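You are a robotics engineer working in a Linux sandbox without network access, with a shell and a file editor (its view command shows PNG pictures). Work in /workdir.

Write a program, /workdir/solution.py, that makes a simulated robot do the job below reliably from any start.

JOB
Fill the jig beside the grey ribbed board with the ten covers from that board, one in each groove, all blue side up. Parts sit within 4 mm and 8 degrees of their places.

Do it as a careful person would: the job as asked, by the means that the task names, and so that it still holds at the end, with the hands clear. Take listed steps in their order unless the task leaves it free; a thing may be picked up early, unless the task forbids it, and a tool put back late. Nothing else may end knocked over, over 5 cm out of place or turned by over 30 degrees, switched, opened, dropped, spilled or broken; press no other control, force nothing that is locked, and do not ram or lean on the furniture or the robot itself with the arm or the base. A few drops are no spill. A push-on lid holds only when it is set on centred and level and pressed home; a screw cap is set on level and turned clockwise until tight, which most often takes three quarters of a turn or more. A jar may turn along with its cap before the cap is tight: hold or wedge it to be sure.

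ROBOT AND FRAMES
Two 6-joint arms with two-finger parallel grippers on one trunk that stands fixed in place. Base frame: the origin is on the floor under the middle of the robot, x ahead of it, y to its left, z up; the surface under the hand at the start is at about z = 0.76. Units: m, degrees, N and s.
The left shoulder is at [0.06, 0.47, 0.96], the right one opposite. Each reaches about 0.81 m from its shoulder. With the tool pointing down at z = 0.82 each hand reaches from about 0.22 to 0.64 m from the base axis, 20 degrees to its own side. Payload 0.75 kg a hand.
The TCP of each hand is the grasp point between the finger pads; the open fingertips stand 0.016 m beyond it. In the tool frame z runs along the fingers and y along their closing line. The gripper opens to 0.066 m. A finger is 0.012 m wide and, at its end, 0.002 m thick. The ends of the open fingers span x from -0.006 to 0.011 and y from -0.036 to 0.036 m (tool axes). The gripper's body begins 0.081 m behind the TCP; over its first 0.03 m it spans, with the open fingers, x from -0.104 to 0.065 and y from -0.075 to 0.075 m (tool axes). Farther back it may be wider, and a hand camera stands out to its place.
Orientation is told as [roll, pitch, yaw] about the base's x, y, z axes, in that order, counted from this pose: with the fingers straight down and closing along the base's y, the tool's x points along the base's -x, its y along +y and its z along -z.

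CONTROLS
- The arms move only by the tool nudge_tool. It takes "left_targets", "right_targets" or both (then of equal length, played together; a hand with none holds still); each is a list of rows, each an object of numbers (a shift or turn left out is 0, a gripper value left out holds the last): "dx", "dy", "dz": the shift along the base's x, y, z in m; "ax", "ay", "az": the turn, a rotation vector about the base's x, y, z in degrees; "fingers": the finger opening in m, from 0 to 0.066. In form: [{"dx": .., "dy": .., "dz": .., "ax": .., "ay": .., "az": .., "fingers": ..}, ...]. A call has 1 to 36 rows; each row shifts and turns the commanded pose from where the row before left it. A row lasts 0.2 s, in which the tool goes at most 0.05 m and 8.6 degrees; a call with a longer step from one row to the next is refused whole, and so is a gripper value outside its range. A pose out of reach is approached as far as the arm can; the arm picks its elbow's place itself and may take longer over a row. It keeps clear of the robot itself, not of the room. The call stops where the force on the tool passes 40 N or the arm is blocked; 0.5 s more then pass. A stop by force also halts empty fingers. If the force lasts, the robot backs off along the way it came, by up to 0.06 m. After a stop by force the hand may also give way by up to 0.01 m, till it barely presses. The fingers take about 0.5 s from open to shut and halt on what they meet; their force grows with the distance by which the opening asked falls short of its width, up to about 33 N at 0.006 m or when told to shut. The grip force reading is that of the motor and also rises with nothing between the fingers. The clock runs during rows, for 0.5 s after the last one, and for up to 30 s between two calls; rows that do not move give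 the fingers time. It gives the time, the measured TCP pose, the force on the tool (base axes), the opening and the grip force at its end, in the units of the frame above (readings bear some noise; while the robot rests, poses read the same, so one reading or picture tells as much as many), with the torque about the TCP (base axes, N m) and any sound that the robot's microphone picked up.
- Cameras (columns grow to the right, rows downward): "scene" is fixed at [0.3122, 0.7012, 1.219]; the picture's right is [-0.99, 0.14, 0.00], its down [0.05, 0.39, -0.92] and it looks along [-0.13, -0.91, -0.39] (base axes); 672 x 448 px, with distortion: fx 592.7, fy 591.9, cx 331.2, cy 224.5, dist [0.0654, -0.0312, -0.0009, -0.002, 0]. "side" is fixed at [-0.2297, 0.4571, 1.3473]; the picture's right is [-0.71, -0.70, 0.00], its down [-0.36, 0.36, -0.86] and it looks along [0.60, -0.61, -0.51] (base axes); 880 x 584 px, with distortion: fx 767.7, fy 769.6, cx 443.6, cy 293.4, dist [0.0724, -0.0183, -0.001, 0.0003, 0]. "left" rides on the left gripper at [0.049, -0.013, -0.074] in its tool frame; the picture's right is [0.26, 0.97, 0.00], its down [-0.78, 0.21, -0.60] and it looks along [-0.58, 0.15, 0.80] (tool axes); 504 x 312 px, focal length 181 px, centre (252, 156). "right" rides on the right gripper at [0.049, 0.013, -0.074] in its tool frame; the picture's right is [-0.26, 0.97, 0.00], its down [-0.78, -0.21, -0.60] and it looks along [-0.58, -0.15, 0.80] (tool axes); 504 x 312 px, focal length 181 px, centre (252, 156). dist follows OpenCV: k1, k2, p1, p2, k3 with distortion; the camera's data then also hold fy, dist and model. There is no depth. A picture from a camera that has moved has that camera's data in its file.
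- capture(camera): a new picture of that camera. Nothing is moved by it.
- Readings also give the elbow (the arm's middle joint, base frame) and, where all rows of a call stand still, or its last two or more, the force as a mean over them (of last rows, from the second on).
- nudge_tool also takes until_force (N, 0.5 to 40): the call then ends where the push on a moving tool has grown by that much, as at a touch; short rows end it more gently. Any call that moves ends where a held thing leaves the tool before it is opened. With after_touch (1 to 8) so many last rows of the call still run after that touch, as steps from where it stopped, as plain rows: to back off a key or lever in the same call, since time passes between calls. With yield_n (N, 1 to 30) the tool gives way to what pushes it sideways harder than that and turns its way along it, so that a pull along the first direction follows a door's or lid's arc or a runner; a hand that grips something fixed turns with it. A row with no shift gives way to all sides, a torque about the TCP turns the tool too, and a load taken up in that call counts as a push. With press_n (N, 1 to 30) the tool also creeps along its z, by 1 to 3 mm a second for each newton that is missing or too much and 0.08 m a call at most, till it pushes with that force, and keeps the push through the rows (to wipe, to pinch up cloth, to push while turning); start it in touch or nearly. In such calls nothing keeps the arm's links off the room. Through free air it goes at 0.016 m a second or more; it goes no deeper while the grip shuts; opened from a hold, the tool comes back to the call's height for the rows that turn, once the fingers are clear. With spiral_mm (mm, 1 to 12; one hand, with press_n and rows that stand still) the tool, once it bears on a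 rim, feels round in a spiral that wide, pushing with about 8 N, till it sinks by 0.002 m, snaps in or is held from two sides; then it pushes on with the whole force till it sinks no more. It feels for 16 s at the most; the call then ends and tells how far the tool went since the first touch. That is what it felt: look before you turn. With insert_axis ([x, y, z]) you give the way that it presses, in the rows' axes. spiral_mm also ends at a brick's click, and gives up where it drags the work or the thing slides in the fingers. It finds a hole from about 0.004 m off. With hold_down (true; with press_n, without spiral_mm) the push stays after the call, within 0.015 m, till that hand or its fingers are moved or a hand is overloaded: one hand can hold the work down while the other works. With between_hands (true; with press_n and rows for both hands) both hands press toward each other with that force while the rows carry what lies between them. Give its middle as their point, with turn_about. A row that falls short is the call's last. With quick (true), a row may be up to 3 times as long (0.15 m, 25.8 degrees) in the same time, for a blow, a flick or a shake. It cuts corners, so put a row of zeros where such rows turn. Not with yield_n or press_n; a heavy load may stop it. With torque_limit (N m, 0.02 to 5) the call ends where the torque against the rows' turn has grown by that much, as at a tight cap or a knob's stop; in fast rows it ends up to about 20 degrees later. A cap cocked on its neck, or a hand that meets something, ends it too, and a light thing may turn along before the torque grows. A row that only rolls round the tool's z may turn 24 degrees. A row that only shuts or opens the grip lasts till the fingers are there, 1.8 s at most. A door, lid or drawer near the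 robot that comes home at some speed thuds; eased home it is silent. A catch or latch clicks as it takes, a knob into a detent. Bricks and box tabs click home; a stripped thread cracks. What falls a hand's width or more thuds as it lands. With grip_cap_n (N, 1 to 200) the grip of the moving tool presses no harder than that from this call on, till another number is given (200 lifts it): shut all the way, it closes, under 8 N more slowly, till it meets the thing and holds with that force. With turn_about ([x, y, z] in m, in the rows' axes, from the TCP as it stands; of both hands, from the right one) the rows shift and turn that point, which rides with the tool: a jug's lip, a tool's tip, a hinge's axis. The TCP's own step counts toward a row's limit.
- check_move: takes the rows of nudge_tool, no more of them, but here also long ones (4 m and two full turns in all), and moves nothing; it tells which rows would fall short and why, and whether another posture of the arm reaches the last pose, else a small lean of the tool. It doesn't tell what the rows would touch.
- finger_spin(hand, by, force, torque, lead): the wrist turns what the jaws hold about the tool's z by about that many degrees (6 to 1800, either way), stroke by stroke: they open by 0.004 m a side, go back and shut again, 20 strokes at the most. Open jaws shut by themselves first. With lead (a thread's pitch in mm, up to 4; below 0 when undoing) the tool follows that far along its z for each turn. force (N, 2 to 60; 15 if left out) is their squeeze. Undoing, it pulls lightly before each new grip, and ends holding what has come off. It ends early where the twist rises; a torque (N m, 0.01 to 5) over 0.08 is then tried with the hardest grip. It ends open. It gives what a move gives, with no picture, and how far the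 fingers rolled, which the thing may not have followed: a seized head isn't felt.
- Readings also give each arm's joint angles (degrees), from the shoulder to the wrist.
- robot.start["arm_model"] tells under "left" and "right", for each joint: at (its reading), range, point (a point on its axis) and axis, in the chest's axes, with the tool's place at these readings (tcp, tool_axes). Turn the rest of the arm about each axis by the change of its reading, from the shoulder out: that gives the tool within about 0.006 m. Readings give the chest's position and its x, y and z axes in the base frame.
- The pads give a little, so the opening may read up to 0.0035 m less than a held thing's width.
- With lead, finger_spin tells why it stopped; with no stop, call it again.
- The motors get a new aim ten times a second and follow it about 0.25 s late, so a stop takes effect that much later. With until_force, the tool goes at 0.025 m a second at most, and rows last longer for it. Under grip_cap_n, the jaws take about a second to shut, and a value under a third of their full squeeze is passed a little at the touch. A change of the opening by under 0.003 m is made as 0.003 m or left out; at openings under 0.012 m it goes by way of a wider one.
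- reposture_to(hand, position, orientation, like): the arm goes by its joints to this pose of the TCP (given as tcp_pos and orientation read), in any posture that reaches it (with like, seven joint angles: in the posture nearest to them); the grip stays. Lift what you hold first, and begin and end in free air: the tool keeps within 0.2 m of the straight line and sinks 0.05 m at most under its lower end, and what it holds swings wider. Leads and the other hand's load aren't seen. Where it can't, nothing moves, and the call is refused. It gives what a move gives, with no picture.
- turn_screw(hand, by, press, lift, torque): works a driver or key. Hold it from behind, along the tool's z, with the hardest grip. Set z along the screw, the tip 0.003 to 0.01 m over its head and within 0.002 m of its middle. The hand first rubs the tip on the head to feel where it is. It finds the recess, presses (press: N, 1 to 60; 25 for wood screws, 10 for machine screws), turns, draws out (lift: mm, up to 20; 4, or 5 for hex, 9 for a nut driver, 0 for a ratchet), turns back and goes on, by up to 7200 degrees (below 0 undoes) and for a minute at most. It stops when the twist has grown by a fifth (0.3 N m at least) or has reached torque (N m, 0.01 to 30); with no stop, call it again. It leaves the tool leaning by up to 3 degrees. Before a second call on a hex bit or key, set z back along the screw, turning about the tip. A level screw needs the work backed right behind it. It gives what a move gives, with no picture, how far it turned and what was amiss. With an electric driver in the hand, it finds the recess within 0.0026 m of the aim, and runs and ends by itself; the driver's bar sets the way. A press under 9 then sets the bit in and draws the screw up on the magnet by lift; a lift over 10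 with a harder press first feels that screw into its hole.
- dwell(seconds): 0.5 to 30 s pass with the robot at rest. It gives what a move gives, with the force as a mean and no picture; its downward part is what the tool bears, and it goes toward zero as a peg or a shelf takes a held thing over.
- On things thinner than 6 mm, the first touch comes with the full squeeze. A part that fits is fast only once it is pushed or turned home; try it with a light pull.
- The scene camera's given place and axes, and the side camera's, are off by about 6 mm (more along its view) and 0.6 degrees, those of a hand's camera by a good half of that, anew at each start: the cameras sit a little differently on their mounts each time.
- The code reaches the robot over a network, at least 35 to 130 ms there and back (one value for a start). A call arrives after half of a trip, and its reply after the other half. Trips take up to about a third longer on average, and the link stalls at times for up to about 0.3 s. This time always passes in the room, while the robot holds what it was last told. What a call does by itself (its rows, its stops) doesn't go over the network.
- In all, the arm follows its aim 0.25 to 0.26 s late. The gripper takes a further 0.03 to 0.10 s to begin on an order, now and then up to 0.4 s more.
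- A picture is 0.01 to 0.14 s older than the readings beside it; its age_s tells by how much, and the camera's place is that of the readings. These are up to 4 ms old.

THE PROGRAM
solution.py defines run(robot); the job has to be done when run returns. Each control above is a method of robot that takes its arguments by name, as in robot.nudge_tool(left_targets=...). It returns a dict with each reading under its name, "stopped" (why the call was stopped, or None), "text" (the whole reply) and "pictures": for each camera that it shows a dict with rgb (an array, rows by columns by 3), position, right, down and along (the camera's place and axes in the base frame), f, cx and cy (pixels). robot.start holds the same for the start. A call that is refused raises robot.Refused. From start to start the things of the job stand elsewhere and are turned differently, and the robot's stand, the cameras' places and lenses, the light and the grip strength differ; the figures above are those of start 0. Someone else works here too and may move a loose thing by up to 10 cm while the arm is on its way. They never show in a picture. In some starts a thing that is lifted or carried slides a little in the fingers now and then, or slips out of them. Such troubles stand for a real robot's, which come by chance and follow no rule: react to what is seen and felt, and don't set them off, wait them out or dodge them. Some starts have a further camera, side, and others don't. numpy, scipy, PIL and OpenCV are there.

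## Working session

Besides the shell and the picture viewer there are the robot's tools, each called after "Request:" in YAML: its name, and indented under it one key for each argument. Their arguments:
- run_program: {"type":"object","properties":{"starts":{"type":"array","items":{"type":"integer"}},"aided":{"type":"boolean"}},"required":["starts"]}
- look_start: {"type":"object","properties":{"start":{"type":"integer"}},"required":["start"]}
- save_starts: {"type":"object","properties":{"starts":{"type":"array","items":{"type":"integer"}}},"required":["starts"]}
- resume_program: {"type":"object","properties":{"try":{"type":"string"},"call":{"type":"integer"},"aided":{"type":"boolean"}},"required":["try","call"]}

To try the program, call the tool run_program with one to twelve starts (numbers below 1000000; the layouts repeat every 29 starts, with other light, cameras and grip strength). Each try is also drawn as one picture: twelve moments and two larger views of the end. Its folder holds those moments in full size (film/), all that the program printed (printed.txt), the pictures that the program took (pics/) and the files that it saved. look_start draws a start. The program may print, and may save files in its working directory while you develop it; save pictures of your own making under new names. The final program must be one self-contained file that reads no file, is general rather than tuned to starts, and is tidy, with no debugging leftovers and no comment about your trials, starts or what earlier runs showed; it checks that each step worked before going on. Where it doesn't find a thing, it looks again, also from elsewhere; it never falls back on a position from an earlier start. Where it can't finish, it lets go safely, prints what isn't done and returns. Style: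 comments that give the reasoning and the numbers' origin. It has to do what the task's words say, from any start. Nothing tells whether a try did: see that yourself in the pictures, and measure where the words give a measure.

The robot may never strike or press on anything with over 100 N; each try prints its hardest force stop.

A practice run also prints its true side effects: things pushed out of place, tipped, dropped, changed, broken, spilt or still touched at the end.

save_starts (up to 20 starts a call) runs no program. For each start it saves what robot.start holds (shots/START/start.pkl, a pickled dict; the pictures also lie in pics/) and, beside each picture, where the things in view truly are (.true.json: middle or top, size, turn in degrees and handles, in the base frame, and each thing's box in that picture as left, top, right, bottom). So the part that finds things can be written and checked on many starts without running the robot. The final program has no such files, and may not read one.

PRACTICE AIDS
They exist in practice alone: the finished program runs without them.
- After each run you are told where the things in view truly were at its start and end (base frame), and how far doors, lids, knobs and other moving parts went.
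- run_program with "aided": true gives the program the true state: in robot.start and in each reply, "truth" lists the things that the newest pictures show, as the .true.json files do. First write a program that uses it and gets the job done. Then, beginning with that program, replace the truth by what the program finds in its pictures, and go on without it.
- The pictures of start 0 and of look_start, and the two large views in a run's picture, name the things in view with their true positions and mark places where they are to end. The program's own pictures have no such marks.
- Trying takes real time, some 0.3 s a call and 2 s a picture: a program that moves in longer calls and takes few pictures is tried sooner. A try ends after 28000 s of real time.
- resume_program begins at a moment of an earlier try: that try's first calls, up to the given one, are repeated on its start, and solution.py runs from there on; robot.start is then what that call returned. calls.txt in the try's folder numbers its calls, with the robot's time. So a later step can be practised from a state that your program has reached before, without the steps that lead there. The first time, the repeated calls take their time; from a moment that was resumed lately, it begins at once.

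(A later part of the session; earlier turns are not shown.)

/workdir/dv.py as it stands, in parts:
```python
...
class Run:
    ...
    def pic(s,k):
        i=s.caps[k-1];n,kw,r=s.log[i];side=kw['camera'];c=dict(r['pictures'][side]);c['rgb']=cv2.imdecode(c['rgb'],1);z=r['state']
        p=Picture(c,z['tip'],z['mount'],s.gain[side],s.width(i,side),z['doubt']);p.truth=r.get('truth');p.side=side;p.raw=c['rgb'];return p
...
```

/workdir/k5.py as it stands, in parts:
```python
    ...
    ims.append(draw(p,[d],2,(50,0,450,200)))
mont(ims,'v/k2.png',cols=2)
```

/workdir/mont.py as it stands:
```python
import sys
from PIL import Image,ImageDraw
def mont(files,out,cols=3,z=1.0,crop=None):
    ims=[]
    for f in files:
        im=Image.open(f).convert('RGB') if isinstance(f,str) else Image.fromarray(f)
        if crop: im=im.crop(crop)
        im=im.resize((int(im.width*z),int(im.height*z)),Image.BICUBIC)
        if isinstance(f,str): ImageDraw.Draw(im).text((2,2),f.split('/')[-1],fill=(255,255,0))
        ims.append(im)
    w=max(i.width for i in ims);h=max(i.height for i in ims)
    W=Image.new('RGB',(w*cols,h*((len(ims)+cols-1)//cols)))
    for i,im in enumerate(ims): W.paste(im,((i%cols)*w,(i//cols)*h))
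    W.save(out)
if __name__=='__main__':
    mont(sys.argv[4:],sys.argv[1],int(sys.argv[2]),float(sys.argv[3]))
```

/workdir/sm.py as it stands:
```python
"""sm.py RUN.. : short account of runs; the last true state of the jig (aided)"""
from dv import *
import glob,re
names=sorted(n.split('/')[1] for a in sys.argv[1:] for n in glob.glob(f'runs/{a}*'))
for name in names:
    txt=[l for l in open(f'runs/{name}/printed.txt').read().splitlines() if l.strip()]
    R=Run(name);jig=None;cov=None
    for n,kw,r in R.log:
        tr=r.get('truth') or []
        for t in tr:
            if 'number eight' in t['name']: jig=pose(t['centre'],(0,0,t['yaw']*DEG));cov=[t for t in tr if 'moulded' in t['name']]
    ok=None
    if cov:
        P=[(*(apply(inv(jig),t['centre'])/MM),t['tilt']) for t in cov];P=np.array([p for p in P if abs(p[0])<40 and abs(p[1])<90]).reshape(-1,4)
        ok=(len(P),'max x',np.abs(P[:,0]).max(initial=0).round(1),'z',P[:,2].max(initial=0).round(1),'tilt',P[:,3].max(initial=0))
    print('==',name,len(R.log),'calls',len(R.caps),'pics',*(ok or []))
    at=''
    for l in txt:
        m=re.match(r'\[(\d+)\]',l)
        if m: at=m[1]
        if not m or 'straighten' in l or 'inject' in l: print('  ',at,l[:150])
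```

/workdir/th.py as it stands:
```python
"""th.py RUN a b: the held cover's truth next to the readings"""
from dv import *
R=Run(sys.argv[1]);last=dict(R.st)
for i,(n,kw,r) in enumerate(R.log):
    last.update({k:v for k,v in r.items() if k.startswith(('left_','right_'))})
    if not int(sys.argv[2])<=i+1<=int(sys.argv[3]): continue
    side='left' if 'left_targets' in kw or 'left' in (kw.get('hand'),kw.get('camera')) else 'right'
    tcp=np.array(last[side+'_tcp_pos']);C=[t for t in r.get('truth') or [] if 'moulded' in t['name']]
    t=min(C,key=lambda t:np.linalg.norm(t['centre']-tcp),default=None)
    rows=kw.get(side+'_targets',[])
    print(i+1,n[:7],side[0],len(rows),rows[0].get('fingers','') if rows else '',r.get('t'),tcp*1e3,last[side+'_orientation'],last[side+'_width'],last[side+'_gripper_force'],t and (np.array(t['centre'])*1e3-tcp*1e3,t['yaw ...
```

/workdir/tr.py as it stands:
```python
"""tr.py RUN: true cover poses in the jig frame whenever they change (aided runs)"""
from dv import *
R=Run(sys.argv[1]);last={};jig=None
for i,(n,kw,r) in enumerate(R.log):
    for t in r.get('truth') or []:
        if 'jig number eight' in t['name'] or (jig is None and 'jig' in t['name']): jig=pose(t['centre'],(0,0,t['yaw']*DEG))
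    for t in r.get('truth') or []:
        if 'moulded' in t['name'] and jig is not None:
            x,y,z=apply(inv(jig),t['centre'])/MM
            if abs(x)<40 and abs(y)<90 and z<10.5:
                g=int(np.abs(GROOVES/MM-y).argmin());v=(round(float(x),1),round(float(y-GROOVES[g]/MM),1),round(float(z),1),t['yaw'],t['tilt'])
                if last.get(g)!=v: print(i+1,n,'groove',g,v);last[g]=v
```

Request:
run_program:
  starts: [2,4,6,7,8,9]
  aided: true

```text
start 2: the program ran to its end; ended at 1099 s after 433 calls; force stops 0; side effects: none; picture: runs/019_start2/film.png
truly, at the start (base frame, m): grooved jig number eight middle [0.38, -0.122, 0.768], turned 61.0 degrees; moulded cover middle [0.258, 0.105, 0.773], turned -95.0 degrees; moulded cover middle [0.246, 0.031, 0.773], turned -94.0 degrees; moulded cover middle [0.296, 0.099, 0.773], turned -101.0 degrees; moulded cover middle [0.285, 0.024, 0.773], turned -97.0 degrees; moulded cover middle [0.335, 0.095, 0.773], turned -97.0 degrees; moulded cover middle [0.323, 0.017, 0.773], turned -94.0 degrees; moulded cover middle [0.374, 0.089, 0.773], turned -100.0 degrees; moulded cover middle [0.362, 0.011, 0.773], turned -92.0 degrees; moulded cover middle [0.412, 0.081, 0.773], turned -105.0 degrees; moulded cover middle [0.4, 0.005, 0.773], turned -104.0 degrees; ribbed board middle [0.329, 0.056, 0.765], turned -99.0 degrees; hand roller middle [0.51, 0.062, 0.772], turned -90.0 degrees; press lever middle [0.609, -0.22, 1.078], turned to -0.0 degrees (shut 0.0, open 80.0); roller wheel middle [0.51, 0.0, 0.775], turned to 0.4 degrees (shut 0.0, open 360.0); plastic cover middle [0.498, 0.28, 0.776], turned -90.0 degrees
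truly, at the end (base frame, m): grooved jig number eight middle [0.379, -0.121, 0.768], turned 61.0 degrees; moulded cover middle [0.358, -0.112, 0.776], turned -119.0 degrees; moulded cover middle [0.334, -0.095, 0.776], turned -118.0 degrees; moulded cover middle [0.373, -0.116, 0.776], turned -119.0 degrees; moulded cover middle [0.285, 0.023, 0.773], turned -97.0 degrees; moulded cover middle [0.385, -0.124, 0.776], turned -119.0 degrees; moulded cover middle [0.32, -0.089, 0.776], turned 61.0 degrees; moulded cover middle [0.424, -0.146, 0.776], turned 62.0 degrees; moulded cover middle [0.346, -0.103, 0.776], turned 61.0 degrees; moulded cover middle [0.398, -0.132, 0.776], turned -119.0 degrees; moulded cover middle [0.41, -0.139, 0.776], turned -119.0 degrees; plastic cover middle [0.498, 0.28, 0.776], turned -90.0 degrees; press lever middle [0.609, -0.22, 1.078], turned to -0.0 degrees (shut 0.0, open 80.0); plastic cover middle [0.513, 0.281, 0.776], turned -90.0 degrees; plastic cover middle [0.528, 0.28, 0.776], turned -90.0 degrees; plastic cover middle [0.543, 0.28, 0.776], turned -90.0 degrees
truly, parts that move: press lever turns from 0 (shut) to 80 (open) degrees: -0 at the start, -0 to -0 on the way, -0 at the end; roller wheel turns from 0 (shut) to 360 (open) degrees: 0.4 at the start, 0.4 to 0.4 on the way, 0.4 at the end; clear key slides from 0 (shut) to 2 (open) mm: -0 at the start, -0 to -0 on the way, -0 at the end; plus-one key slides from 0 (shut) to 2 (open) mm: -0 at the start, -0 to -0 on the way, -0 at the end; press ram slides from 0 (shut) to 28 (open) mm: 0 at the start, 0 to 0 on the way, 0 at the end

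start 4: the program ran to its end; ended at 869 s after 343 calls; force stops 0; side effects: none; picture: runs/019_start4/film.png
truly, at the start (base frame, m): grooved jig number eight middle [0.37, -0.08, 0.768], turned -90.0 degrees; moulded cover middle [0.283, 0.103, 0.773], turned -91.0 degrees; moulded cover middle [0.277, 0.028, 0.773], turned -90.0 degrees; moulded cover middle [0.322, 0.1, 0.773], turned -97.0 degrees; moulded cover middle [0.316, 0.024, 0.773], turned -93.0 degrees; moulded cover middle [0.361, 0.099, 0.773], turned -93.0 degrees; moulded cover middle [0.355, 0.019, 0.773], turned -90.0 degrees; moulded cover middle [0.4, 0.096, 0.773], turned -96.0 degrees; moulded cover middle [0.394, 0.017, 0.773], turned -88.0 degrees; moulded cover middle [0.439, 0.09, 0.773], turned -101.0 degrees; moulded cover middle [0.432, 0.013, 0.773], turned -100.0 degrees; press lever middle [0.609, -0.22, 1.078], turned to -0.0 degrees (shut 0.0, open 80.0); ribbed board middle [0.358, 0.059, 0.765], turned -95.0 degrees; roller wheel middle [0.51, 0.0, 0.775], turned to 0.4 degrees (shut 0.0, open 360.0); press ram middle [0.62, -0.18, 0.875], slid to 0.0 (shut 0.0, open 0.028); hand roller middle [0.51, 0.063, 0.772], turned -90.0 degrees
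truly, at the end (base frame, m): grooved jig number eight middle [0.37, -0.08, 0.768], turned -90.0 degrees; moulded cover middle [0.332, -0.08, 0.776], turned -90.0 degrees; moulded cover middle [0.303, -0.081, 0.776], turned 89.0 degrees; moulded cover middle [0.347, -0.078, 0.776], turned -90.0 degrees; moulded cover middle [0.316, 0.024, 0.773], turned -93.0 degrees; moulded cover middle [0.392, -0.079, 0.776], turned -90.0 degrees; moulded cover middle [0.318, -0.081, 0.776], turned -90.0 degrees; moulded cover middle [0.279, 0.031, 0.773], turned 85.0 degrees; moulded cover middle [0.362, -0.079, 0.776], turned -90.0 degrees; moulded cover middle [0.41, -0.081, 0.777], turned -90.0 degrees; moulded cover middle [0.377, -0.081, 0.776], turned -90.0 degrees; ribbed board middle [0.358, 0.06, 0.765], turned -95.0 degrees; roller wheel middle [0.51, 0.0, 0.775], turned to 0.4 degrees (shut 0.0, open 360.0); plastic cover middle [0.499, 0.444, 0.776], turned -94.0 degrees; plastic cover middle [0.513, 0.442, 0.776], turned -94.0 degrees; plastic cover middle [0.498, 0.28, 0.776], turned -90.0 degrees
truly, parts that move: press lever turns from 0 (shut) to 80 (open) degrees: -0 at the start, -0 to -0 on the way, -0 at the end; roller wheel turns from 0 (shut) to 360 (open) degrees: 0.4 at the start, 0.4 to 0.4 on the way, 0.4 at the end; press ram slides from 0 (shut) to 28 (open) mm: 0 at the start, 0 to 0 on the way, 0 at the end; clear key slides from 0 (shut) to 2 (open) mm: -0 at the start, -0 to -0 on the way, -0 at the end; plus-one key slides from 0 (shut) to 2 (open) mm: -0 at the start, -0 to -0 on the way, -0 at the end

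start 6: the program ran to its end; ended at 1362 s after 545 calls; force stops 0; side effects: cr cover9 is still touched; picture: runs/019_start6/film.png
truly, at the start (base frame, m): grooved jig number eight middle [0.315, -0.113, 0.768], turned -51.0 degrees; moulded cover middle [0.293, 0.115, 0.773], turned -86.0 degrees; moulded cover middle [0.293, 0.041, 0.773], turned -85.0 degrees; moulded cover middle [0.332, 0.116, 0.773], turned -91.0 degrees; moulded cover middle [0.332, 0.04, 0.773], turned -88.0 degrees; moulded cover middle [0.37, 0.119, 0.773], turned -88.0 degrees; moulded cover middle [0.372, 0.039, 0.773], turned -84.0 degrees; moulded cover middle [0.409, 0.119, 0.773], turned -90.0 degrees; moulded cover middle [0.41, 0.04, 0.773], turned -83.0 degrees; moulded cover middle [0.449, 0.117, 0.773], turned -95.0 degrees; moulded cover middle [0.45, 0.04, 0.773], turned -94.0 degrees; ribbed board middle [0.371, 0.079, 0.765], turned -89.0 degrees; press lever middle [0.609, -0.22, 1.078], turned to -0.0 degrees (shut 0.0, open 80.0); hand roller middle [0.51, 0.063, 0.772], turned -90.0 degrees; roller wheel middle [0.51, 0.0, 0.775], turned to 0.4 degrees (shut 0.0, open 360.0); plastic cover middle [0.498, 0.28, 0.776], turned -90.0 degrees
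truly, at the end (base frame, m): grooved jig number eight middle [0.315, -0.112, 0.768], turned -53.0 degrees; moulded cover middle [0.396, -0.041, 0.762], turned -39.0 degrees; moulded cover middle [0.24, -0.166, 0.775], turned -89.0 degrees; moulded cover middle [0.356, -0.08, 0.776], turned -53.0 degrees; moulded cover middle [0.332, 0.04, 0.773], turned -88.0 degrees; moulded cover middle [0.368, -0.071, 0.776], turned -53.0 degrees; moulded cover middle [0.284, -0.137, 0.777], turned -53.0 degrees; moulded cover middle [0.409, 0.119, 0.773], turned -90.0 degrees; moulded cover middle [0.26, -0.151, 0.776], turned -53.0 degrees; moulded cover middle [0.344, -0.09, 0.776], turned -53.0 degrees; moulded cover middle [0.298, -0.376, 1.009], turned -6.0 degrees; plastic cover middle [0.499, 0.444, 0.776], turned -94.0 degrees; plastic cover middle [0.513, 0.442, 0.776], turned -94.0 degrees; plastic cover middle [0.498, 0.28, 0.776], turned -90.0 degrees; plastic cover middle [0.528, 0.441, 0.776], turned -94.0 degrees; plastic cover middle [0.513, 0.281, 0.776], turned -90.0 degrees
truly, parts that move: press lever turns from 0 (shut) to 80 (open) degrees: -0 at the start, -0 to -0 on the way, -0 at the end; roller wheel turns from 0 (shut) to 360 (open) degrees: 0.4 at the start, 0.4 to 0.4 on the way, 0.4 at the end; press ram slides from 0 (shut) to 28 (open) mm: 0 at the start, 0 to 0 on the way, 0 at the end; clear key slides from 0 (shut) to 2 (open) mm: -0 at the start, -0 to -0 on the way, -0 at the end; plus-one key slides from 0 (shut) to 2 (open) mm: -0 at the start, -0 to -0 on the way, -0 at the end

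start 7: the program ran to its end; ended at 892 s after 315 calls; force stops 0; side effects: none; picture: runs/019_start7/film.png
truly, at the start (base frame, m): grooved jig number eight middle [0.352, -0.125, 0.768], turned -14.0 degrees; moulded cover middle [0.267, 0.106, 0.773], turned -89.0 degrees; moulded cover middle [0.264, 0.031, 0.773], turned -88.0 degrees; moulded cover middle [0.306, 0.104, 0.773], turned -95.0 degrees; moulded cover middle [0.303, 0.028, 0.773], turned -91.0 degrees; moulded cover middle [0.345, 0.105, 0.773], turned -91.0 degrees; moulded cover middle [0.342, 0.025, 0.773], turned -87.0 degrees; moulded cover middle [0.384, 0.103, 0.773], turned -93.0 degrees; moulded cover middle [0.381, 0.024, 0.773], turned -86.0 degrees; moulded cover middle [0.423, 0.099, 0.773], turned -99.0 degrees; moulded cover middle [0.42, 0.022, 0.773], turned -97.0 degrees; ribbed board middle [0.344, 0.065, 0.765], turned -92.0 degrees; hand roller middle [0.51, 0.062, 0.772], turned -90.0 degrees; plastic cover middle [0.498, 0.28, 0.776], turned -90.0 degrees; plastic cover middle [0.513, 0.281, 0.776], turned -90.0 degrees; plastic cover middle [0.528, 0.28, 0.776], turned -90.0 degrees
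truly, at the end (base frame, m): grooved jig number eight middle [0.352, -0.125, 0.768], turned -14.0 degrees; moulded cover middle [0.267, 0.106, 0.773], turned -89.0 degrees; moulded cover middle [0.335, -0.19, 0.776], turned 166.0 degrees; moulded cover middle [0.306, 0.104, 0.773], turned -95.0 degrees; moulded cover middle [0.303, 0.028, 0.773], turned -91.0 degrees; moulded cover middle [0.345, 0.105, 0.773], turned -91.0 degrees; moulded cover middle [0.339, -0.175, 0.776], turned 166.0 degrees; moulded cover middle [0.384, 0.103, 0.773], turned -93.0 degrees; moulded cover middle [0.349, -0.166, 0.78], turned -147.0 degrees; moulded cover middle [0.423, 0.099, 0.773], turned -99.0 degrees; moulded cover middle [0.42, 0.022, 0.773], turned -97.0 degrees; plastic cover middle [0.499, 0.444, 0.776], turned -94.0 degrees; plastic cover middle [0.513, 0.442, 0.776], turned -94.0 degrees; plastic cover middle [0.498, 0.28, 0.776], turned -90.0 degrees; press lever middle [0.609, -0.22, 1.078], turned to -0.0 degrees (shut 0.0, open 80.0); plastic cover middle [0.528, 0.441, 0.776], turned -94.0 degrees
truly, parts that move: roller wheel turns from 0 (shut) to 360 (open) degrees: 0.4 at the start, 0.4 to 0.4 on the way, 0.4 at the end; press lever turns from 0 (shut) to 80 (open) degrees: -0 at the start, -0 to -0 on the way, -0 at the end; press ram slides from 0 (shut) to 28 (open) mm: 0 at the start, 0 to 0 on the way, 0 at the end; clear key slides from 0 (shut) to 2 (open) mm: -0 at the start, -0 to -0 on the way, -0 at the end; plus-one key slides from 0 (shut) to 2 (open) mm: -0 at the start, -0 to -0 on the way, -0 at the end

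start 8: the program ran to its end; ended at 1016 s after 357 calls; force stops 0; side effects: none; picture: runs/019_start8/film.png
truly, at the start (base frame, m): grooved jig number eight middle [0.345, -0.155, 0.768], turned 75.0 degrees; moulded cover middle [0.261, 0.072, 0.773], turned -93.0 degrees; moulded cover middle [0.252, -0.002, 0.773], turned -92.0 degrees; moulded cover middle [0.299, 0.068, 0.773], turned -99.0 degrees; moulded cover middle [0.29, -0.009, 0.773], turned -95.0 degrees; moulded cover middle [0.338, 0.065, 0.773], turned -95.0 degrees; moulded cover middle [0.329, -0.014, 0.773], turned -92.0 degrees; moulded cover middle [0.377, 0.06, 0.773], turned -98.0 degrees; moulded cover middle [0.368, -0.018, 0.773], turned -90.0 degrees; moulded cover middle [0.416, 0.054, 0.773], turned -103.0 degrees; moulded cover middle [0.407, -0.023, 0.773], turned -102.0 degrees; ribbed board middle [0.334, 0.026, 0.765], turned -97.0 degrees; plastic cover middle [0.498, 0.23, 0.776], turned -90.0 degrees; plastic cover middle [0.513, 0.231, 0.776], turned -90.0 degrees; hand roller middle [0.51, 0.012, 0.772], turned -90.0 degrees; plastic cover middle [0.528, 0.23, 0.776], turned -90.0 degrees
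truly, at the end (base frame, m): grooved jig number eight middle [0.345, -0.155, 0.768], turned 75.0 degrees; moulded cover middle [0.294, -0.142, 0.776], turned -105.0 degrees; moulded cover middle [0.323, -0.151, 0.776], turned -105.0 degrees; moulded cover middle [0.299, 0.068, 0.773], turned -99.0 degrees; moulded cover middle [0.29, -0.008, 0.773], turned -95.0 degrees; moulded cover middle [0.338, 0.065, 0.773], turned -95.0 degrees; moulded cover middle [0.337, -0.154, 0.776], turned -105.0 degrees; moulded cover middle [0.377, 0.06, 0.773], turned -98.0 degrees; moulded cover middle [0.352, -0.157, 0.776], turned -105.0 degrees; moulded cover middle [0.416, 0.054, 0.773], turned -103.0 degrees; moulded cover middle [0.28, -0.14, 0.776], turned 75.0 degrees; plastic cover middle [0.499, 0.394, 0.776], turned -94.0 degrees; press lever middle [0.609, -0.27, 1.078], turned to -0.0 degrees (shut 0.0, open 80.0); plastic cover middle [0.513, 0.392, 0.776], turned -94.0 degrees; plastic cover middle [0.528, 0.391, 0.776], turned -94.0 degrees; plastic cover middle [0.543, 0.393, 0.776], turned -94.0 degrees
truly, parts that move: press lever turns from 0 (shut) to 80 (open) degrees: -0 at the start, -0 to -0 on the way, -0 at the end; roller wheel turns from 0 (shut) to 360 (open) degrees: 0.4 at the start, 0.4 to 0.4 on the way, 0.4 at the end; press ram slides from 0 (shut) to 28 (open) mm: 0 at the start, 0 to 0 on the way, 0 at the end; clear key slides from 0 (shut) to 2 (open) mm: -0 at the start, -0 to -0 on the way, -0 at the end; plus-one key slides from 0 (shut) to 2 (open) mm: -0 at the start, -0 to -0 on the way, -0 at the end

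start 9: the program ran to its end; ended at 898 s after 316 calls; force stops 0; side effects: none; picture: runs/019_start9/film.png
truly, at the start (base frame, m): grooved jig number eight middle [0.382, -0.2, 0.768], turned -176.0 degrees; moulded cover middle [0.286, 0.09, 0.773], turned -87.0 degrees; moulded cover middle [0.285, 0.015, 0.773], turned -86.0 degrees; moulded cover middle [0.325, 0.09, 0.773], turned -93.0 degrees; moulded cover middle [0.324, 0.013, 0.773], turned -89.0 degrees; moulded cover middle [0.364, 0.091, 0.773], turned -89.0 degrees; moulded cover middle [0.363, 0.012, 0.773], turned -86.0 degrees; moulded cover middle [0.403, 0.091, 0.773], turned -92.0 degrees; moulded cover middle [0.402, 0.012, 0.773], turned -84.0 degrees; moulded cover middle [0.442, 0.088, 0.773], turned -97.0 degrees; moulded cover middle [0.441, 0.011, 0.773], turned -96.0 degrees; press lever middle [0.609, -0.27, 1.078], turned to -0.0 degrees (shut 0.0, open 80.0); press ram middle [0.62, -0.23, 0.875], slid to 0.0 (shut 0.0, open 0.028); roller wheel middle [0.51, -0.05, 0.775], turned to 0.4 degrees (shut 0.0, open 360.0); ribbed board middle [0.363, 0.052, 0.765], turned -91.0 degrees; hand roller middle [0.51, 0.012, 0.772], turned -90.0 degrees
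truly, at the end (base frame, m): grooved jig number eight middle [0.382, -0.2, 0.768], turned -176.0 degrees; moulded cover middle [0.386, -0.237, 0.776], turned -176.0 degrees; moulded cover middle [0.385, -0.267, 0.776], turned -176.0 degrees; moulded cover middle [0.383, -0.227, 0.777], turned -176.0 degrees; moulded cover middle [0.324, 0.013, 0.773], turned -89.0 degrees; moulded cover middle [0.364, 0.091, 0.773], turned -89.0 degrees; moulded cover middle [0.384, -0.252, 0.776], turned -176.0 degrees; moulded cover middle [0.403, 0.091, 0.773], turned -92.0 degrees; moulded cover middle [0.383, -0.207, 0.776], turned -176.0 degrees; moulded cover middle [0.442, 0.088, 0.773], turned -97.0 degrees; moulded cover middle [0.441, 0.011, 0.773], turned -95.0 degrees; press lever middle [0.609, -0.27, 1.078], turned to -0.0 degrees (shut 0.0, open 80.0); plastic cover middle [0.499, 0.394, 0.776], turned -94.0 degrees; plastic cover middle [0.513, 0.392, 0.776], turned -94.0 degrees; plastic cover middle [0.528, 0.391, 0.776], turned -94.0 degrees; plastic cover middle [0.543, 0.393, 0.776], turned -94.0 degrees
truly, parts that move: press lever turns from 0 (shut) to 80 (open) degrees: -0 at the start, -0 to -0 on the way, -0 at the end; press ram slides from 0 (shut) to 28 (open) mm: 0 at the start, 0 to 0 on the way, 0 at the end; roller wheel turns from 0 (shut) to 360 (open) degrees: 0.4 at the start, 0.4 to 0.4 on the way, 0.4 at the end; clear key slides from 0 (shut) to 2 (open) mm: -0 at the start, -0 to -0 on the way, -0 at the end; plus-one key slides from 0 (shut) to 2 (open) mm: -0 at the start, -0 to -0 on the way, -0 at the end
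```

```bash
cd /workdir && python3 sm.py 019 | cut -c1-110
```

```text
== 019_start2 433 calls 136 pics 9 max x 2.3 z 8.0 tilt 0.0
   43 Setback: a cover doesn't lie level in its groove.
   52 [52] straighten 9
   95 Setback: a pose is out of the right arm's reach.
   270 Setback: a cover doesn't lie level in its groove.
   281 [281] straighten 2
   297 Setback: a cover isn't where it was.
   312 Setback: a cover isn't where it was.
   327 Setback: a cover isn't where it was.
   342 Setback: a cover isn't where it was.
   357 Setback: a cover isn't where it was.
   372 Setback: a cover isn't where it was.
   387 Setback: a cover isn't where it was.
   402 Setback: a cover isn't where it was.
   417 Setback: a cover isn't where it was.
   432 Setback: a cover isn't where it was.
   432 9 of 10 grooves are filled.
   432 cpu 50.652768278
== 019_start4 342 calls 111 pics 8 max x 2.0 z 9.0 tilt 164.0
   39 Setback: a cover doesn't lie level in its groove.
   175 Setback: the left arm stopped: stopped in row 10 (left hand): the held thing left the tool; the command
   203 Setback: a cover isn't where it was.
   223 Setback: a cover isn't where it was.
   241 Setback: a cover isn't where it was.
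   262 Setback: a cover isn't where it was.
   279 Setback: a cover isn't where it was.
   315 Setback: the second hand didn't close on the cover.
   322 Setback: the left arm stopped: stopped in row 28 (left hand): the arm was blocked (hand on the other ar
   342 Traceback (most recent call last):
   342   File "solution.py", line 1426, in run
   342     try: _run(spy)
   342          ~~~~^^^^^
   342   File "solution.py", line 1400, in run
   342     Job(robot).work()
   342     ~~~~~~~~~~~~~~~^^
   342   File "solution.py", line 1381, in work
   342     if self.step():
   342        ~~~~~~~~~^^
   342   File "solution.py", line 1359, in step
   342     self.take_stock()
   342     ~~~~~~~~~~~~~~~^^
   342   File "solution.py", line 1018, in take_stock
   342     self.inspect_jig()
   342     ~~~~~~~~~~~~~~~~^^
   342   File "solution.py", line 996, in inspect_jig
   342     picture = self.view_jig(0, 0.1)
   342   File "solution.py", line 979, in view_jig
   342     self.seek(self.see_jig, self.jig[:2, 3])
   342     ~~~~~~~~~^^^^^^^^^^^^^^^^^^^^^^^^^^^^^^^
   342   File "solution.py", line 959, in seek
   342     viewer, picture = self.overview(point, 0.12 if arm else 0.23, arm)
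   342                       ~~~~~~~~~~~~~^^^^^^^^^^^^^^^^^^^^^^^^^^^^^^^^^^^
   342   File "solution.py", line 952, in overview
   342     arm.go(view, None if arm.held else OPEN)
   342     ~~~~~~^^^^^^^^^^^^^^^^^^^^^^^^^^^^^^^^^^
   342   File "solution.py", line 715, in go
   342     self.run_up(goal, width, before=path)
   342     ~~~~~~~~~~~^^^^^^^^^^^^^^^^^^^^^^^^^^
   342   File "solution.py", line 724, in run_up
   342     self.play([*self.leading([self.q, *before, q + start]), *steps, aim + np.sign(start) * EASE * BAND_
   342     ~~~~~~~~~^^^^^^^^^^^^^^^^^^^^^^^^^^^^^^^^^^^^^^^^^^^^^^^^^^^^^^^^^^^^^^^^^^^^^^^^^^^^^^^^^^^^^^^^^^
   342   File "solution.py", line 655, in play
   342     reply = self.robot.nudge_tool(**{f"{self.side}_targets": rows[first:first + 36]})
   342   File "solution.py", line 1417, in call
   342     d = f(**kw)
   342     return self._answer()
   342            ~~~~~~~~~~~~^^
   342 Refused: row 13 steps farther than a row can; nothing moved
   342 cpu 41.343616918
== 019_start6 545 calls 185 pics 5 max x 2.0 z 9.0 tilt 164.0
   39 Setback: a cover doesn't lie level in its groove.
   61 Setback: the fingers don't close on a cover.
   126 Setback: a cover doesn't lie level in its groove.
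   165 Setback: the fingers don't close on a cover.
   202 Setback: a cover isn't where it was.
   243 Setback: the fingers don't close on a cover.
   268 Setback: a cover isn't where it was.
   303 Setback: the fingers don't close on a cover.
   332 Setback: a cover isn't where it was.
   366 Setback: the fingers don't close on a cover.
   404 Setback: the fingers don't close on a cover.
   494 Setback: a cover doesn't lie level in its groove.
   544 Setback: something is in the way over a groove.
   544 4 of 10 grooves are filled.
   544 cpu 73.009266496
== 019_start7 315 calls 111 pics 3 max x 7.0 z 12.0 tilt 172.0
   50 Setback: a cover doesn't lie level in its groove.
   59 [59] straighten 0
   73 [73] straighten 0
   99 Setback: the right arm stopped: stopped in row 7 (right hand): the held thing left the tool; the command
   134 Setback: a cover isn't where it was.
   152 Setback: a cover isn't where it was.
   170 Setback: a cover isn't where it was.
   188 Setback: a cover isn't where it was.
   206 Setback: a cover isn't where it was.
   224 Setback: a cover isn't where it was.
   242 Setback: a cover isn't where it was.
   260 Setback: a cover isn't where it was.
   278 Setback: a cover isn't where it was.
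   296 Setback: a cover isn't where it was.
   314 Setback: a cover isn't where it was.
   314 2 of 10 grooves are filled.
   314 cpu 47.60597552
== 019_start8 357 calls 106 pics 5 max x 2.3 z 8.0 tilt 0.0
   92 Setback: something is in the way over a groove.
   150 Setback: a cover doesn't lie level in its groove.
   163 [163] straighten 9
   183 Setback: a cover isn't where it was.
   202 Setback: a cover isn't where it was.
   218 Setback: a cover isn't where it was.
   236 Setback: a cover isn't where it was.
   252 Setback: a cover isn't where it was.
   271 Setback: a cover isn't where it was.
   287 Setback: a cover isn't where it was.
   305 Setback: a cover isn't where it was.
   321 Setback: a cover isn't where it was.
   339 Setback: a cover isn't where it was.
   355 Setback: a cover isn't where it was.
   355 5 of 10 grooves are filled.
   355 cpu 42.914662741
== 019_start9 316 calls 95 pics 5 max x 1.7 z 9.0 tilt 35.0
   103 Setback: a cover doesn't lie level in its groove.
   112 [112] straighten 3
   126 [126] straighten 3
   140 [140] straighten 3
   156 [156] straighten 3
   172 Setback: a cover isn't where it was.
   185 Setback: a cover isn't where it was.
   198 Setback: a cover isn't where it was.
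   211 Setback: a cover isn't where it was.
   224 Setback: a cover isn't where it was.
   237 Setback: a cover isn't where it was.
   250 Setback: a cover isn't where it was.
   263 Setback: a cover isn't where it was.
   276 Setback: a cover isn't where it was.
   289 Setback: a cover isn't where it was.
   302 Setback: a cover isn't where it was.
   315 Setback: a cover isn't where it was.
   315 4 of 10 grooves are filled.
   315 cpu 39.13103294
```

```bash
cd /workdir && f(){ echo "=== $1"; grep . runs/019_start$1/printed.txt | grep -v band | awk -F'[][]' -v a=$2 -v b=$3 '($2>=a&&$2<=b)' | grep -E "miss|roll|settle|fill|held" | cut -c1-130; python3 th.py 019_start$1 $4 $3| cut -c1-170; }; f 2 34 43 39; f 4 30 39 35; f 6 30 39 35
```

```text
=== 2
[35]    held [ 0.7 -0.2  0.3 -0.   0.2  0.2] tip in cover [ 8.1  0.2 -3.6] 34 0.97 [0.2 0.2 0.8 1.  1.4 0.4]
[35] fill right 8 0
[37]    held [ 0.5  0.   0.8 -0.   0.7  0.2] tip in cover [ 8.4 -0.  -4.1] 33 0.94 [0.2 0.2 0.8 1.  1.3 0.4]
[37]   miss [ 0.5  0.6 27.3 -0.1 -0.7 -0.1] fall 5.2
[38]    settle 0 [-1.9  0.3  1.3]
[39]    settle 1 [-0.7  0.1  0.1]
[40]    held [ 0.4  0.   0.8 -0.1  1.7  0.1] tip in cover [ 8.5 -0.  -4. ] 34 0.97 [0.2 0.2 0.8 1.  1.3 0.4]
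[40]   miss [ 0.4 -0.1  0.3 -0.   0.9 -0.4] fall 5.1
[43]     roll 8 [  0.7  -0.1  -0.  -10.7   0.4   0.1] 3.0 46 0.98
39 nudge_t r 13  92.5 [339.5 -81.9 794.9] [-3.4, -1.3, 62.3] 0.0118 32.7 (array([ -4.5, -14.1, -14.9]), -119.0, 2) 
40 capture r 0  None [339.5 -81.9 794.9] [-3.4, -1.3, 62.3] 0.0118 32.7 (array([ -4.5, -14.1, -14.9]), -119.0, 2) 
41 nudge_t r 3 0.014 94.9 [339.4 -82.3 794.7] [-3.2, -1.2, 62.3] 0.0139 0.0 (array([ -5.4, -13.7, -18.7]), -119.0, 1) 
42 nudge_t r 4  96.3 [338.2 -84.3 816.4] [-3.2, -0.8, 62.3] 0.0139 0.1 (array([ -4.2, -11.7, -40.4]), -119.0, 0) 
43 capture r 0  None [338.2 -84.3 816.4] [-3.2, -0.8, 62.3] 0.0139 0.1 (array([ -4.2, -11.7, -40.4]), -119.0, 0) 
=== 4
[31]    held [-1.7 -0.1 -0.8  0.1 -2.9 -0.1] tip in cover [10.7  0.1 -2.2] 33 0.94 [0.3 0.2 0.7 1.  2.3 0.4]
[31] fill right 1 0
[33]    held [-1.5  0.  -0.3  0.1 -1.9  0. ] tip in cover [10.5 -0.  -2.6] 35 0.97 [0.3 0.2 0.7 1.  2.2 0.4]
[33]   miss [-1.2  5.1 27.6  0.5  1.1 -0.4] fall 4.5
[34]    settle 0 [ 1.5  1.  -0.2]
[35]    settle 1 [-0.   0.1  0.7]
[36]    held [-1.9 -0.  -0.5  0.1 -2.1 -0.1] tip in cover [11.   0.  -2.4] 34 0.97 [0.3 0.2 0.7 1.  2.2 0.4]
[36]   miss [ 0.4  0.8 -0.7 -0.1 -0.3 -0.2] fall 4.4
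[39]     roll 0 [0. 0. 0. 0. 0. 0.] 15.0 0 0.0
35 nudge_t r 13  77.8 [315.6 -93.5 791.8] [3.7, 9.1, -81.5] 0.0118 20.5 (array([  3.4,  12.5, -12.8]), -90.0, 11) 
36 capture r 0  None [315.6 -93.5 791.8] [3.7, 9.1, -81.5] 0.0118 20.5 (array([  3.4,  12.5, -12.8]), -90.0, 11) 
37 nudge_t r 3 0.014 79.9 [315.6 -93.8 791.6] [3.7, 9.0, -81.5] 0.0141 0.2 (array([  2.4,  12.8, -15.6]), -89.0, 0) 
38 nudge_t r 4  81.4 [314.4 -94.8 813.7] [3.4, 8.9, -81.5] 0.0141 0.0 (array([  3.6,  13.8, -37.7]), -89.0, 0) 
39 capture r 0  None [314.4 -94.8 813.7] [3.4, 8.9, -81.5] 0.0141 0.0 (array([  3.6,  13.8, -37.7]), -89.0, 0) 
=== 6
[32]    held [ 0.4 -0.2  0.7 -0.   2.6  0.6] tip in cover [ 8.6  0.1 -2.4] 33 0.94 [0.3 0.2 0.7 1.  2.3 0.4]
[32] fill right 1 0
[34]    held [-0.1 -0.1 -0.   0.   1.7  0.6] tip in cover [ 9.   0.1 -1.9] 31 0.86 [0.3 0.2 1.  1.  2.9 0.4]
[34]   miss [-1.7  4.1 26.4  0.1 -1.9  0.1] fall 3.9
[35]    settle 0 [-0.6 -0.5  0.1]
[36]    held [ 0.1 -0.1  0.9 -0.   1.9  0.5] tip in cover [ 8.9  0.  -2.7] 36 1.0 [0.3 0.2 0.7 1.  2.4 0.4]
[36]   miss [ 1.9 -0.2 -0.2 -0.2  0.3  0. ] fall 4.8
[39]     roll 0 [-0.  0.  0.  0.  0. -0.] 15.0 0 0.0
35 nudge_t r 12  82.2 [ 283.7 -159.5  793.7] [0.9, 11.9, -46.8] 0.012 23.8 (array([ -8.7,  12.5, -14.7]), -51.0, 6) 
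36 capture r 0  None [ 283.7 -159.5  793.7] [0.9, 11.9, -46.8] 0.012 23.8 (array([ -8.7,  12.5, -14.7]), -51.0, 6) 
37 nudge_t r 3 0.014 84.3 [ 283.7 -159.2  793.8] [0.9, 11.9, -46.9] 0.0139 0.1 (array([ -8.7,  12.2, -17.8]), -51.0, 0) 
38 nudge_t r 4  85.7 [ 283.1 -159.9  818.6] [1.1, 12.0, -46.8] 0.0139 0.0 (array([ -8.1,  12.9, -42.6]), -51.0, 0) 
39 capture r 0  None [ 283.1 -159.9  818.6] [1.1, 12.0, -46.8] 0.0139 0.0 (array([ -8.1,  12.9, -42.6]), -51.0, 0) 
```

```bash
cd /workdir && for s in 2 4 6 7 8 9; do echo "== $s"; python3 tr.py 019_start$s | awk '{t=$NF+0; if (t>=3 || $(NF-2)+0>8.5) print}' | head -12; grep " filled \[" runs/019_start$s/printed.txt | head -4 | cut -c1-150; done
```

```text
== 2
24 nudge_tool groove 9 (0.7, 0.1, 10.0, 61.0, 5)
25 nudge_tool groove 9 (-0.1, -0.4, 9.0, 61.0, 4)
41 nudge_tool groove 9 (-1.2, 3.6, 9.0, 61.0, 27)
77 nudge_tool groove 7 (-2.9, -0.9, 9.0, 61.0, 1)
264 nudge_tool groove 1 (-1.3, -1.5, 10.0, 61.0, 2)
268 nudge_tool groove 2 (-0.7, 1.2, 8.0, -119.0, 9)
[49]  filled [0 0 0 0 0 0 0 0 1 1] askew [9] rolls [ 0.   0.   0.   0.   0.   0.   0.   0.  -0.  35.5]
[65]  filled [0 0 0 0 0 0 0 0 1 1] askew [] rolls [ 0.   0.   0.   0.   0.   0.   0.   0.  -2.9  0.7]
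[102]  filled [0 0 0 0 0 0 0 1 1 1] askew [] rolls [ 0.   0.   0.   0.   0.   0.   0.  -1.  -0.5  0.6]
[278]  filled [0 1 1 1 1 1 1 1 1 1] askew [2] rolls [ 0.  -1.1 12.1  4.1  5.3  1.9 -0.1 -0.7 -0.1  1.1]
== 4
20 nudge_tool groove 0 (-0.0, -1.4, 10.0, -90.0, 3)
22 nudge_tool groove 0 (1.0, -1.4, 8.0, -91.0, 4)
82 nudge_tool groove 2 (-1.0, -1.0, 10.0, -90.0, 9)
82 nudge_tool groove 1 (-0.0, -1.2, 8.0, -90.0, 4)
100 nudge_tool groove 2 (-0.0, 0.0, 8.0, -90.0, 5)
102 nudge_tool groove 2 (-1.0, 0.0, 8.0, -90.0, 7)
176 nudge_tool groove 7 (1.0, 3.0, 9.0, -90.0, 164)
[45]  filled [0 1 0 0 0 0 0 0 0 0] askew [] rolls [ 0.  -3.6  0.   0.   0.   0.   0.   0.   0.   0. ]
[186]  filled [1 1 1 1 1 1 1 0 0 0] askew [] rolls [-0.8  0.4 -0.8 -0.9 -0.1  1.7 -2.3  0.   0.   0. ]
[212]  filled [1 1 1 1 1 1 1 0 0 0] askew [] rolls [ 1.5  1.8  1.1  0.9  0.1  2.  -2.   0.   0.   0. ]
[232]  filled [1 1 1 1 1 1 1 0 0 0] askew [] rolls [ 1.4  3.1  2.5  1.3  0.8  1.8 -2.5  0.   0.   0. ]
== 6
19 nudge_tool groove 0 (0.5, 0.5, 10.0, -51.0, 4)
21 nudge_tool groove 0 (1.3, -0.1, 10.0, -51.0, 4)
37 nudge_tool groove 0 (-1.9, -22.0, 4.0, -93.0, 27)
55 nudge_tool groove 0 (-2.6, -22.8, 5.0, -93.0, 46)
56 nudge_tool groove 0 (-1.9, -22.0, 4.0, -93.0, 27)
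61 nudge_tool groove 0 (-1.9, -22.0, 8.0, -93.0, 92)
62 nudge_tool groove 0 (-3.4, -22.2, 8.0, -91.0, 99)
121 nudge_tool groove 8 (-0.8, 0.8, 10.0, -52.0, 4)
124 nudge_tool groove 9 (-1.3, 19.4, 4.0, -37.0, 19)
158 nudge_tool groove 9 (-0.7, 20.2, 4.0, -36.0, 19)
158 nudge_tool groove 0 (-3.4, -22.2, 8.0, -91.0, 96)
166 nudge_tool groove 9 (-1.5, 20.8, 4.0, -35.0, 19)
[45]  filled [0 1 0 0 0 0 0 0 0 0] askew [] rolls [ 0. -2.  0.  0.  0.  0.  0.  0.  0.  0.]
[69]  filled [0 1 0 0 0 0 0 0 0 0] askew [] rolls [ 0.  -1.3  0.   0.   0.   0.   0.   0.   0.   0. ]
[135]  filled [0 1 0 0 0 0 0 0 1 0] askew [] rolls [ 0.   0.1  0.   0.   0.   0.   0.   0.  -1.1  0. ]
[175]  filled [0 1 0 0 0 0 0 0 1 0] askew [] rolls [ 0.  -3.4  0.   0.   0.   0.   0.   0.   4.   0. ]
== 7
27 nudge_tool groove 0 (-1.7, -0.8, 10.0, 166.0, 5)
46 nudge_tool groove 1 (-0.5, 0.1, 10.0, 166.0, 2)
48 nudge_tool groove 0 (-1.3, -2.8, 9.0, 166.0, 20)
67 nudge_tool groove 0 (-1.3, -2.8, 9.0, 166.0, 19)
80 nudge_tool groove 0 (-1.3, -2.8, 9.0, 166.0, 12)
[56]  filled [1 1 0 0 0 0 0 0 0 0] askew [0] rolls [-26.4  -1.3   0.    0.    0.    0.    0.    0.    0.    0. ]
[73]  filled [1 1 0 0 0 0 0 0 0 0] askew [0] rolls [-27.  -2.   0.   0.   0.   0.   0.   0.   0.   0.]
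[86]  filled [1 1 0 0 0 0 0 0 0 0] askew [] rolls [-1.   1.3  0.   0.   0.   0.   0.   0.   0.   0. ]
[107]  filled [1 1 0 0 0 0 0 0 0 0] askew [] rolls [-0.9  2.2  0.   0.   0.   0.   0.   0.   0.   0. ]
== 8
24 nudge_tool groove 6 (1.1, 0.9, 10.0, -104.0, 3)
27 nudge_tool groove 6 (-1.1, 1.3, 10.0, -104.0, 3)
43 nudge_tool groove 6 (-2.1, 1.1, 8.0, -105.0, 3)
66 nudge_tool groove 5 (-1.1, 0.6, 8.0, -104.0, 7)
68 nudge_tool groove 5 (-1.1, 0.6, 8.0, -105.0, 9)
69 nudge_tool groove 5 (-1.1, 0.6, 8.0, -105.0, 5)
70 capture groove 5 (-1.1, 0.6, 8.0, -105.0, 4)
73 nudge_tool groove 5 (-1.4, 1.6, 8.0, -105.0, 8)
74 nudge_tool groove 5 (-1.4, 1.6, 8.0, -105.0, 10)
89 nudge_tool groove 9 (1.5, 1.1, 10.0, 76.0, 4)
90 nudge_tool groove 9 (1.5, 1.1, 9.0, 76.0, 4)
142 nudge_tool groove 9 (-0.4, 0.6, 8.0, 75.0, 12)
[107]  filled [0 0 0 0 1 1 1 0 0 0] askew [] rolls [ 0.   0.   0.   0.  -0.8 -0.5  3.9  0.   0.   0. ]
[160]  filled [0 0 0 0 1 1 1 0 1 1] askew [9] rolls [ 0.   0.   0.   0.  -1.6  0.4  4.8  0.   3.  40. ]
[179]  filled [0 0 0 0 1 1 1 0 1 1] askew [] rolls [ 0.   0.   0.   0.   0.4  0.9  4.6  0.  -1.2 -2.9]
[195]  filled [0 0 0 0 1 1 1 0 1 1] askew [] rolls [ 0.   0.   0.   0.   0.1  1.1  4.3  0.  -1.2 -2.8]
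== 9
101 nudge_tool groove 6 (0.9, 4.8, 9.0, -176.0, 36)
164 nudge_tool groove 6 (0.9, 4.8, 9.0, -176.0, 35)
[109]  filled [1 1 0 1 1 0 0 0 0 0] askew [3] rolls [ -0.7  -0.3   0.  -41.9   1.6   0.    0.    0.    0.    0. ]
[126]  filled [1 1 0 1 1 0 0 0 0 0] askew [3] rolls [ -0.2   0.1   0.  -41.    2.7   0.    0.    0.    0.    0. ]
[140]  filled [1 1 0 1 1 0 0 0 0 0] askew [3] rolls [ -1.1  -0.5   0.  -41.5   2.9   0.    0.    0.    0.    0. ]
[156]  filled [1 1 0 1 1 0 0 0 0 0] askew [3] rolls [ -0.5   0.    0.  -40.8   3.2   0.    0.    0.    0.    0. ]
```

```bash
cd /workdir && f(){ echo "=== $1"; grep . runs/019_start$1/printed.txt | grep -v -E "band|roll|level" | awk -F'[][]' -v a=$2 -v b=$3 '($2>=a&&$2<=b)' | cut -c1-130; }; f 2 293 297; f 8 178 183; f 9 168 172; f 7 130 134; f 4 199 203
```

```text
=== 2
[293]   picture 89 right
[293]   jig [ 379.8 -118.4  776. ] 62.2
[295]   picture 90 right
[295]   jig [ 380.5 -116.9  776. ] 62.4
[295] choose right False [ 412.8 -169.4  778. ] 151 lean 0 effort 632
[297]   picture 91 right
[297]   jig [ 378.4 -119.1  776. ] 62.9
[297]     cover False [ 413.5 -170.6  778.1] 153 27 0.47
=== 8
[179]   picture 55 right
[179]   jig [ 337.1 -145.   776. ] 73.4
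[179] choose left False [ 298.3 -100.5  778. ] 164 lean 15 effort -365
[183]   picture 56 left
[183]   jig [ 345.6 -153.2  776. ] 75.7
[183]     cover False [ 320.8 -115.1  778. ] 165 28 0.48
=== 9
[168]   picture 49 right
[168]   jig [ 383.3 -203.   776. ] 8.6
[168]     cover True [ 388.1 -241.7  781. ] 9 26 0.9
[168]     cover False [ 407.9 -168.   776. ] -81 23 0.43
[168]     cover False [ 375.4 -196.5  776. ] 8 4 0.12
[168]     cover False [ 349.5 -175.3  776.1] -81 23 0.41
[168]     cover False [ 379.9 -134.   776. ] 9 19 0.33
[170]   picture 50 right
[170]   jig [ 386.2 -202.   776. ] 8.6
[170] choose right True [ 388.1 -241.7  781. ] -171 lean 0 effort -495
[172]   picture 51 right
[172]   jig [ 379.4 -203.3  776. ] 8.5
[172]     cover True [ 387.2 -240.1  780.6] -171 37 0.64
=== 7
[130]   picture 40 left
[130]     cover True [412.7 254.7 765. ] -90 0 0.0
[130]     cover True [411.1 208.4 765. ] -90 0 0.0
[130]     cover False [512.9 241.2 759.7] -3 33 0.65
[130]     cover False [497.7 285.1 760. ] -90 41 0.71
[130]     cover False [506.7  50.9 759.4] -91 28 0.48
[130]  stock 8 2
[130] choose right False [ 336.3 -197.8  775.9] 168 lean 0 effort -376
[134]   picture 41 right
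[134]   jig [ 350.4 -122.8  776. ] -13.4
[134]     cover False [ 328.2 -199.4  775.9] 167 23 0.5
=== 4
[200]   picture 68 right
[200]     cover True [ 437.4 -127.9  773.9] -82 7 0.12
[200]     cover True [ 292.4 -139.3  765.2] -88 5 0.09
[200]     cover True [ 297.7 -240.1  765. ] -78 0 0.0
[200]     cover True [ 296.1 -187.7  765. ] -78 0 0.0
[200]     cover False [ 345.6 -103.6  777.9] 7 49 0.84
[200]     cover False [ 301.  -108.4  777.9] -3 31 0.53
[200]     cover False [385.7 -99.2 780. ] 10 37 0.64
[200]     cover False [428.4 -17.1 759.9] 6 31 0.53
[200]     cover False [313.9 -25.1 759.3] 8 42 0.75
[200]     cover False [360.6 -22.1 761.9] 11 47 0.81
[200]     cover False [434.7 -50.5 775.9] 83 19 0.33
[200]     cover False [421.4 -90.3 776.3] 11 35 0.6
[200]  stock 5 7
[200] choose right False [ 345.6 -103.6  777.9] -173 lean 0 effort -360
[203]   picture 69 right
[203]   jig [368.3 -73.1 776. ] -82.4
[203]     cover False [ 349.  -105.5  778. ] -172 23 0.4
```

```bash
cd /workdir && cat > k8.py <<'E'
from dv import *
ims=[]
for name,c in (('019_start6',37),('019_start6',124),('019_start2',41),('019_start7',48),('019_start9',101)):
    R=Run(name);k=max(j+1 for j,i in enumerate(R.caps) if i<c-1)
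    print(name,c,R.log[c-1][1],R.log[c-1][2]['text'][:200].replace('\n',' '))
    for kk in (k,k+1):
        p=R.pic(kk);x0=170 if p.side=='right' else 130
        ims.append(cv2.resize(p.raw[10:180,x0:x0+200],None,fx=1.9,fy=1.9,interpolation=cv2.INTER_CUBIC))
mont(ims,'v/k2.png',cols=4)
E
python3 k8.py | cut -c1-600; grep -E "^(3[5-8]) " runs/019_start6/calls.txt
```

```text
019_start6 37 {'right_targets': [{'dx': 0.0, 'dy': 0.0, 'dz': 0.0, 'ax': 0.0, 'ay': 0.0, 'az': 0.0, 'fingers': 0.014}, {'dx': 0.0, 'dy': 0.0, 'dz': 0.0, 'ax': 0.0, 'ay': 0.0, 'az': 0.0}, {'dx': 0.0, 'dy': 0.0, 'dz': 0.0, 'ax': 0.0, 'ay': 0.0, 'az': 0.0}]} t: 84.3 left_tcp_pos: [0.3102, 0.3812, 1.037] left_orientation: [-3.1, 1.9, -0.1] left_wrist_force: [0.2, 0.0, 0.1] left_mean force: [1.04, -0.6, -0.18] left_wrist_torque: [0.0, 0.03, 0.0] left_width:
019_start6 124 {'left_targets': [{'dx': 0.0, 'dy': 0.0, 'dz': 0.0, 'ax': 0.0, 'ay': 0.0, 'az': 0.0, 'fingers': 0.014}, {'dx': 0.0, 'dy': 0.0, 'dz': 0.0, 'ax': 0.0, 'ay': 0.0, 'az': 0.0}, {'dx': 0.0, 'dy': 0.0, 'dz': 0.0, 'ax': 0.0, 'ay': 0.0, 'az': 0.0}]} t: 292.7 left_tcp_pos: [0.3613, -0.0832, 0.7973] left_orientation: [-3.6, -18.5, -49.6] left_wrist_force: [0.0, -0.8, 0.5] left_mean force: [0.19, -1.18, 0.81] left_wrist_torque: [0.08, 0.0, -0.02] le
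019_start2 41 {'right_targets': [{'dx': 0.0, 'dy': 0.0, 'dz': 0.0, 'ax': 0.0, 'ay': 0.0, 'az': 0.0, 'fingers': 0.014}, {'dx': 0.0, 'dy': 0.0, 'dz': 0.0, 'ax': 0.0, 'ay': 0.0, 'az': 0.0}, {'dx': 0.0, 'dy': 0.0, 'dz': 0.0, 'ax': 0.0, 'ay': 0.0, 'az': 0.0}]} t: 94.9 left_tcp_pos: [0.3083, 0.3838, 1.0351] left_orientation: [-1.5, -0.7, 0.2] left_wrist_force: [0.8, -0.1, -0.2] left_mean force: [0.85, -0.19, -0.19] left_wrist_torque: [-0.01, -0.02, 0.0] left
019_start7 48 {'right_targets': [{'dx': 0.0, 'dy': 0.0, 'dz': 0.0, 'ax': 0.0, 'ay': 0.0, 'az': 0.0, 'fingers': 0.014}, {'dx': 0.0, 'dy': 0.0, 'dz': 0.0, 'ax': 0.0, 'ay': 0.0, 'az': 0.0}, {'dx': 0.0, 'dy': 0.0, 'dz': 0.0, 'ax': 0.0, 'ay': 0.0, 'az': 0.0}]} t: 132.4 left_tcp_pos: [0.3115, 0.3813, 1.0372] left_orientation: [-3.4, -3.9, 0.4] left_wrist_force: [-0.3, -0.6, 0.2] left_mean force: [0.09, -0.37, -0.05] left_wrist_torque: [0.01, -0.03, -0.02] le
019_start9 101 {'right_targets': [{'dx': 0.0, 'dy': 0.0, 'dz': 0.0, 'ax': 0.0, 'ay': 0.0, 'az': 0.0, 'fingers': 0.014}, {'dx': 0.0, 'dy': 0.0, 'dz': 0.0, 'ax': 0.0, 'ay': 0.0, 'az': 0.0}, {'dx': 0.0, 'dy': 0.0, 'dz': 0.0, 'ax': 0.0, 'ay': 0.0, 'az': 0.0}]} t: 273.9 left_tcp_pos: [0.3077, 0.3831, 1.0373] left_orientation: [-2.1, -1.8, 0.2] left_wrist_force: [0.0, 0.6, -0.3] left_mean force: [-0.06, 0.0, 0.08] left_wrist_torque: [0.01, -0.02, 0.0] left_wi
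35 82.2 s nudge_tool
36 82.2 s capture
37 84.3 s nudge_tool
38 85.7 s nudge_tool
```

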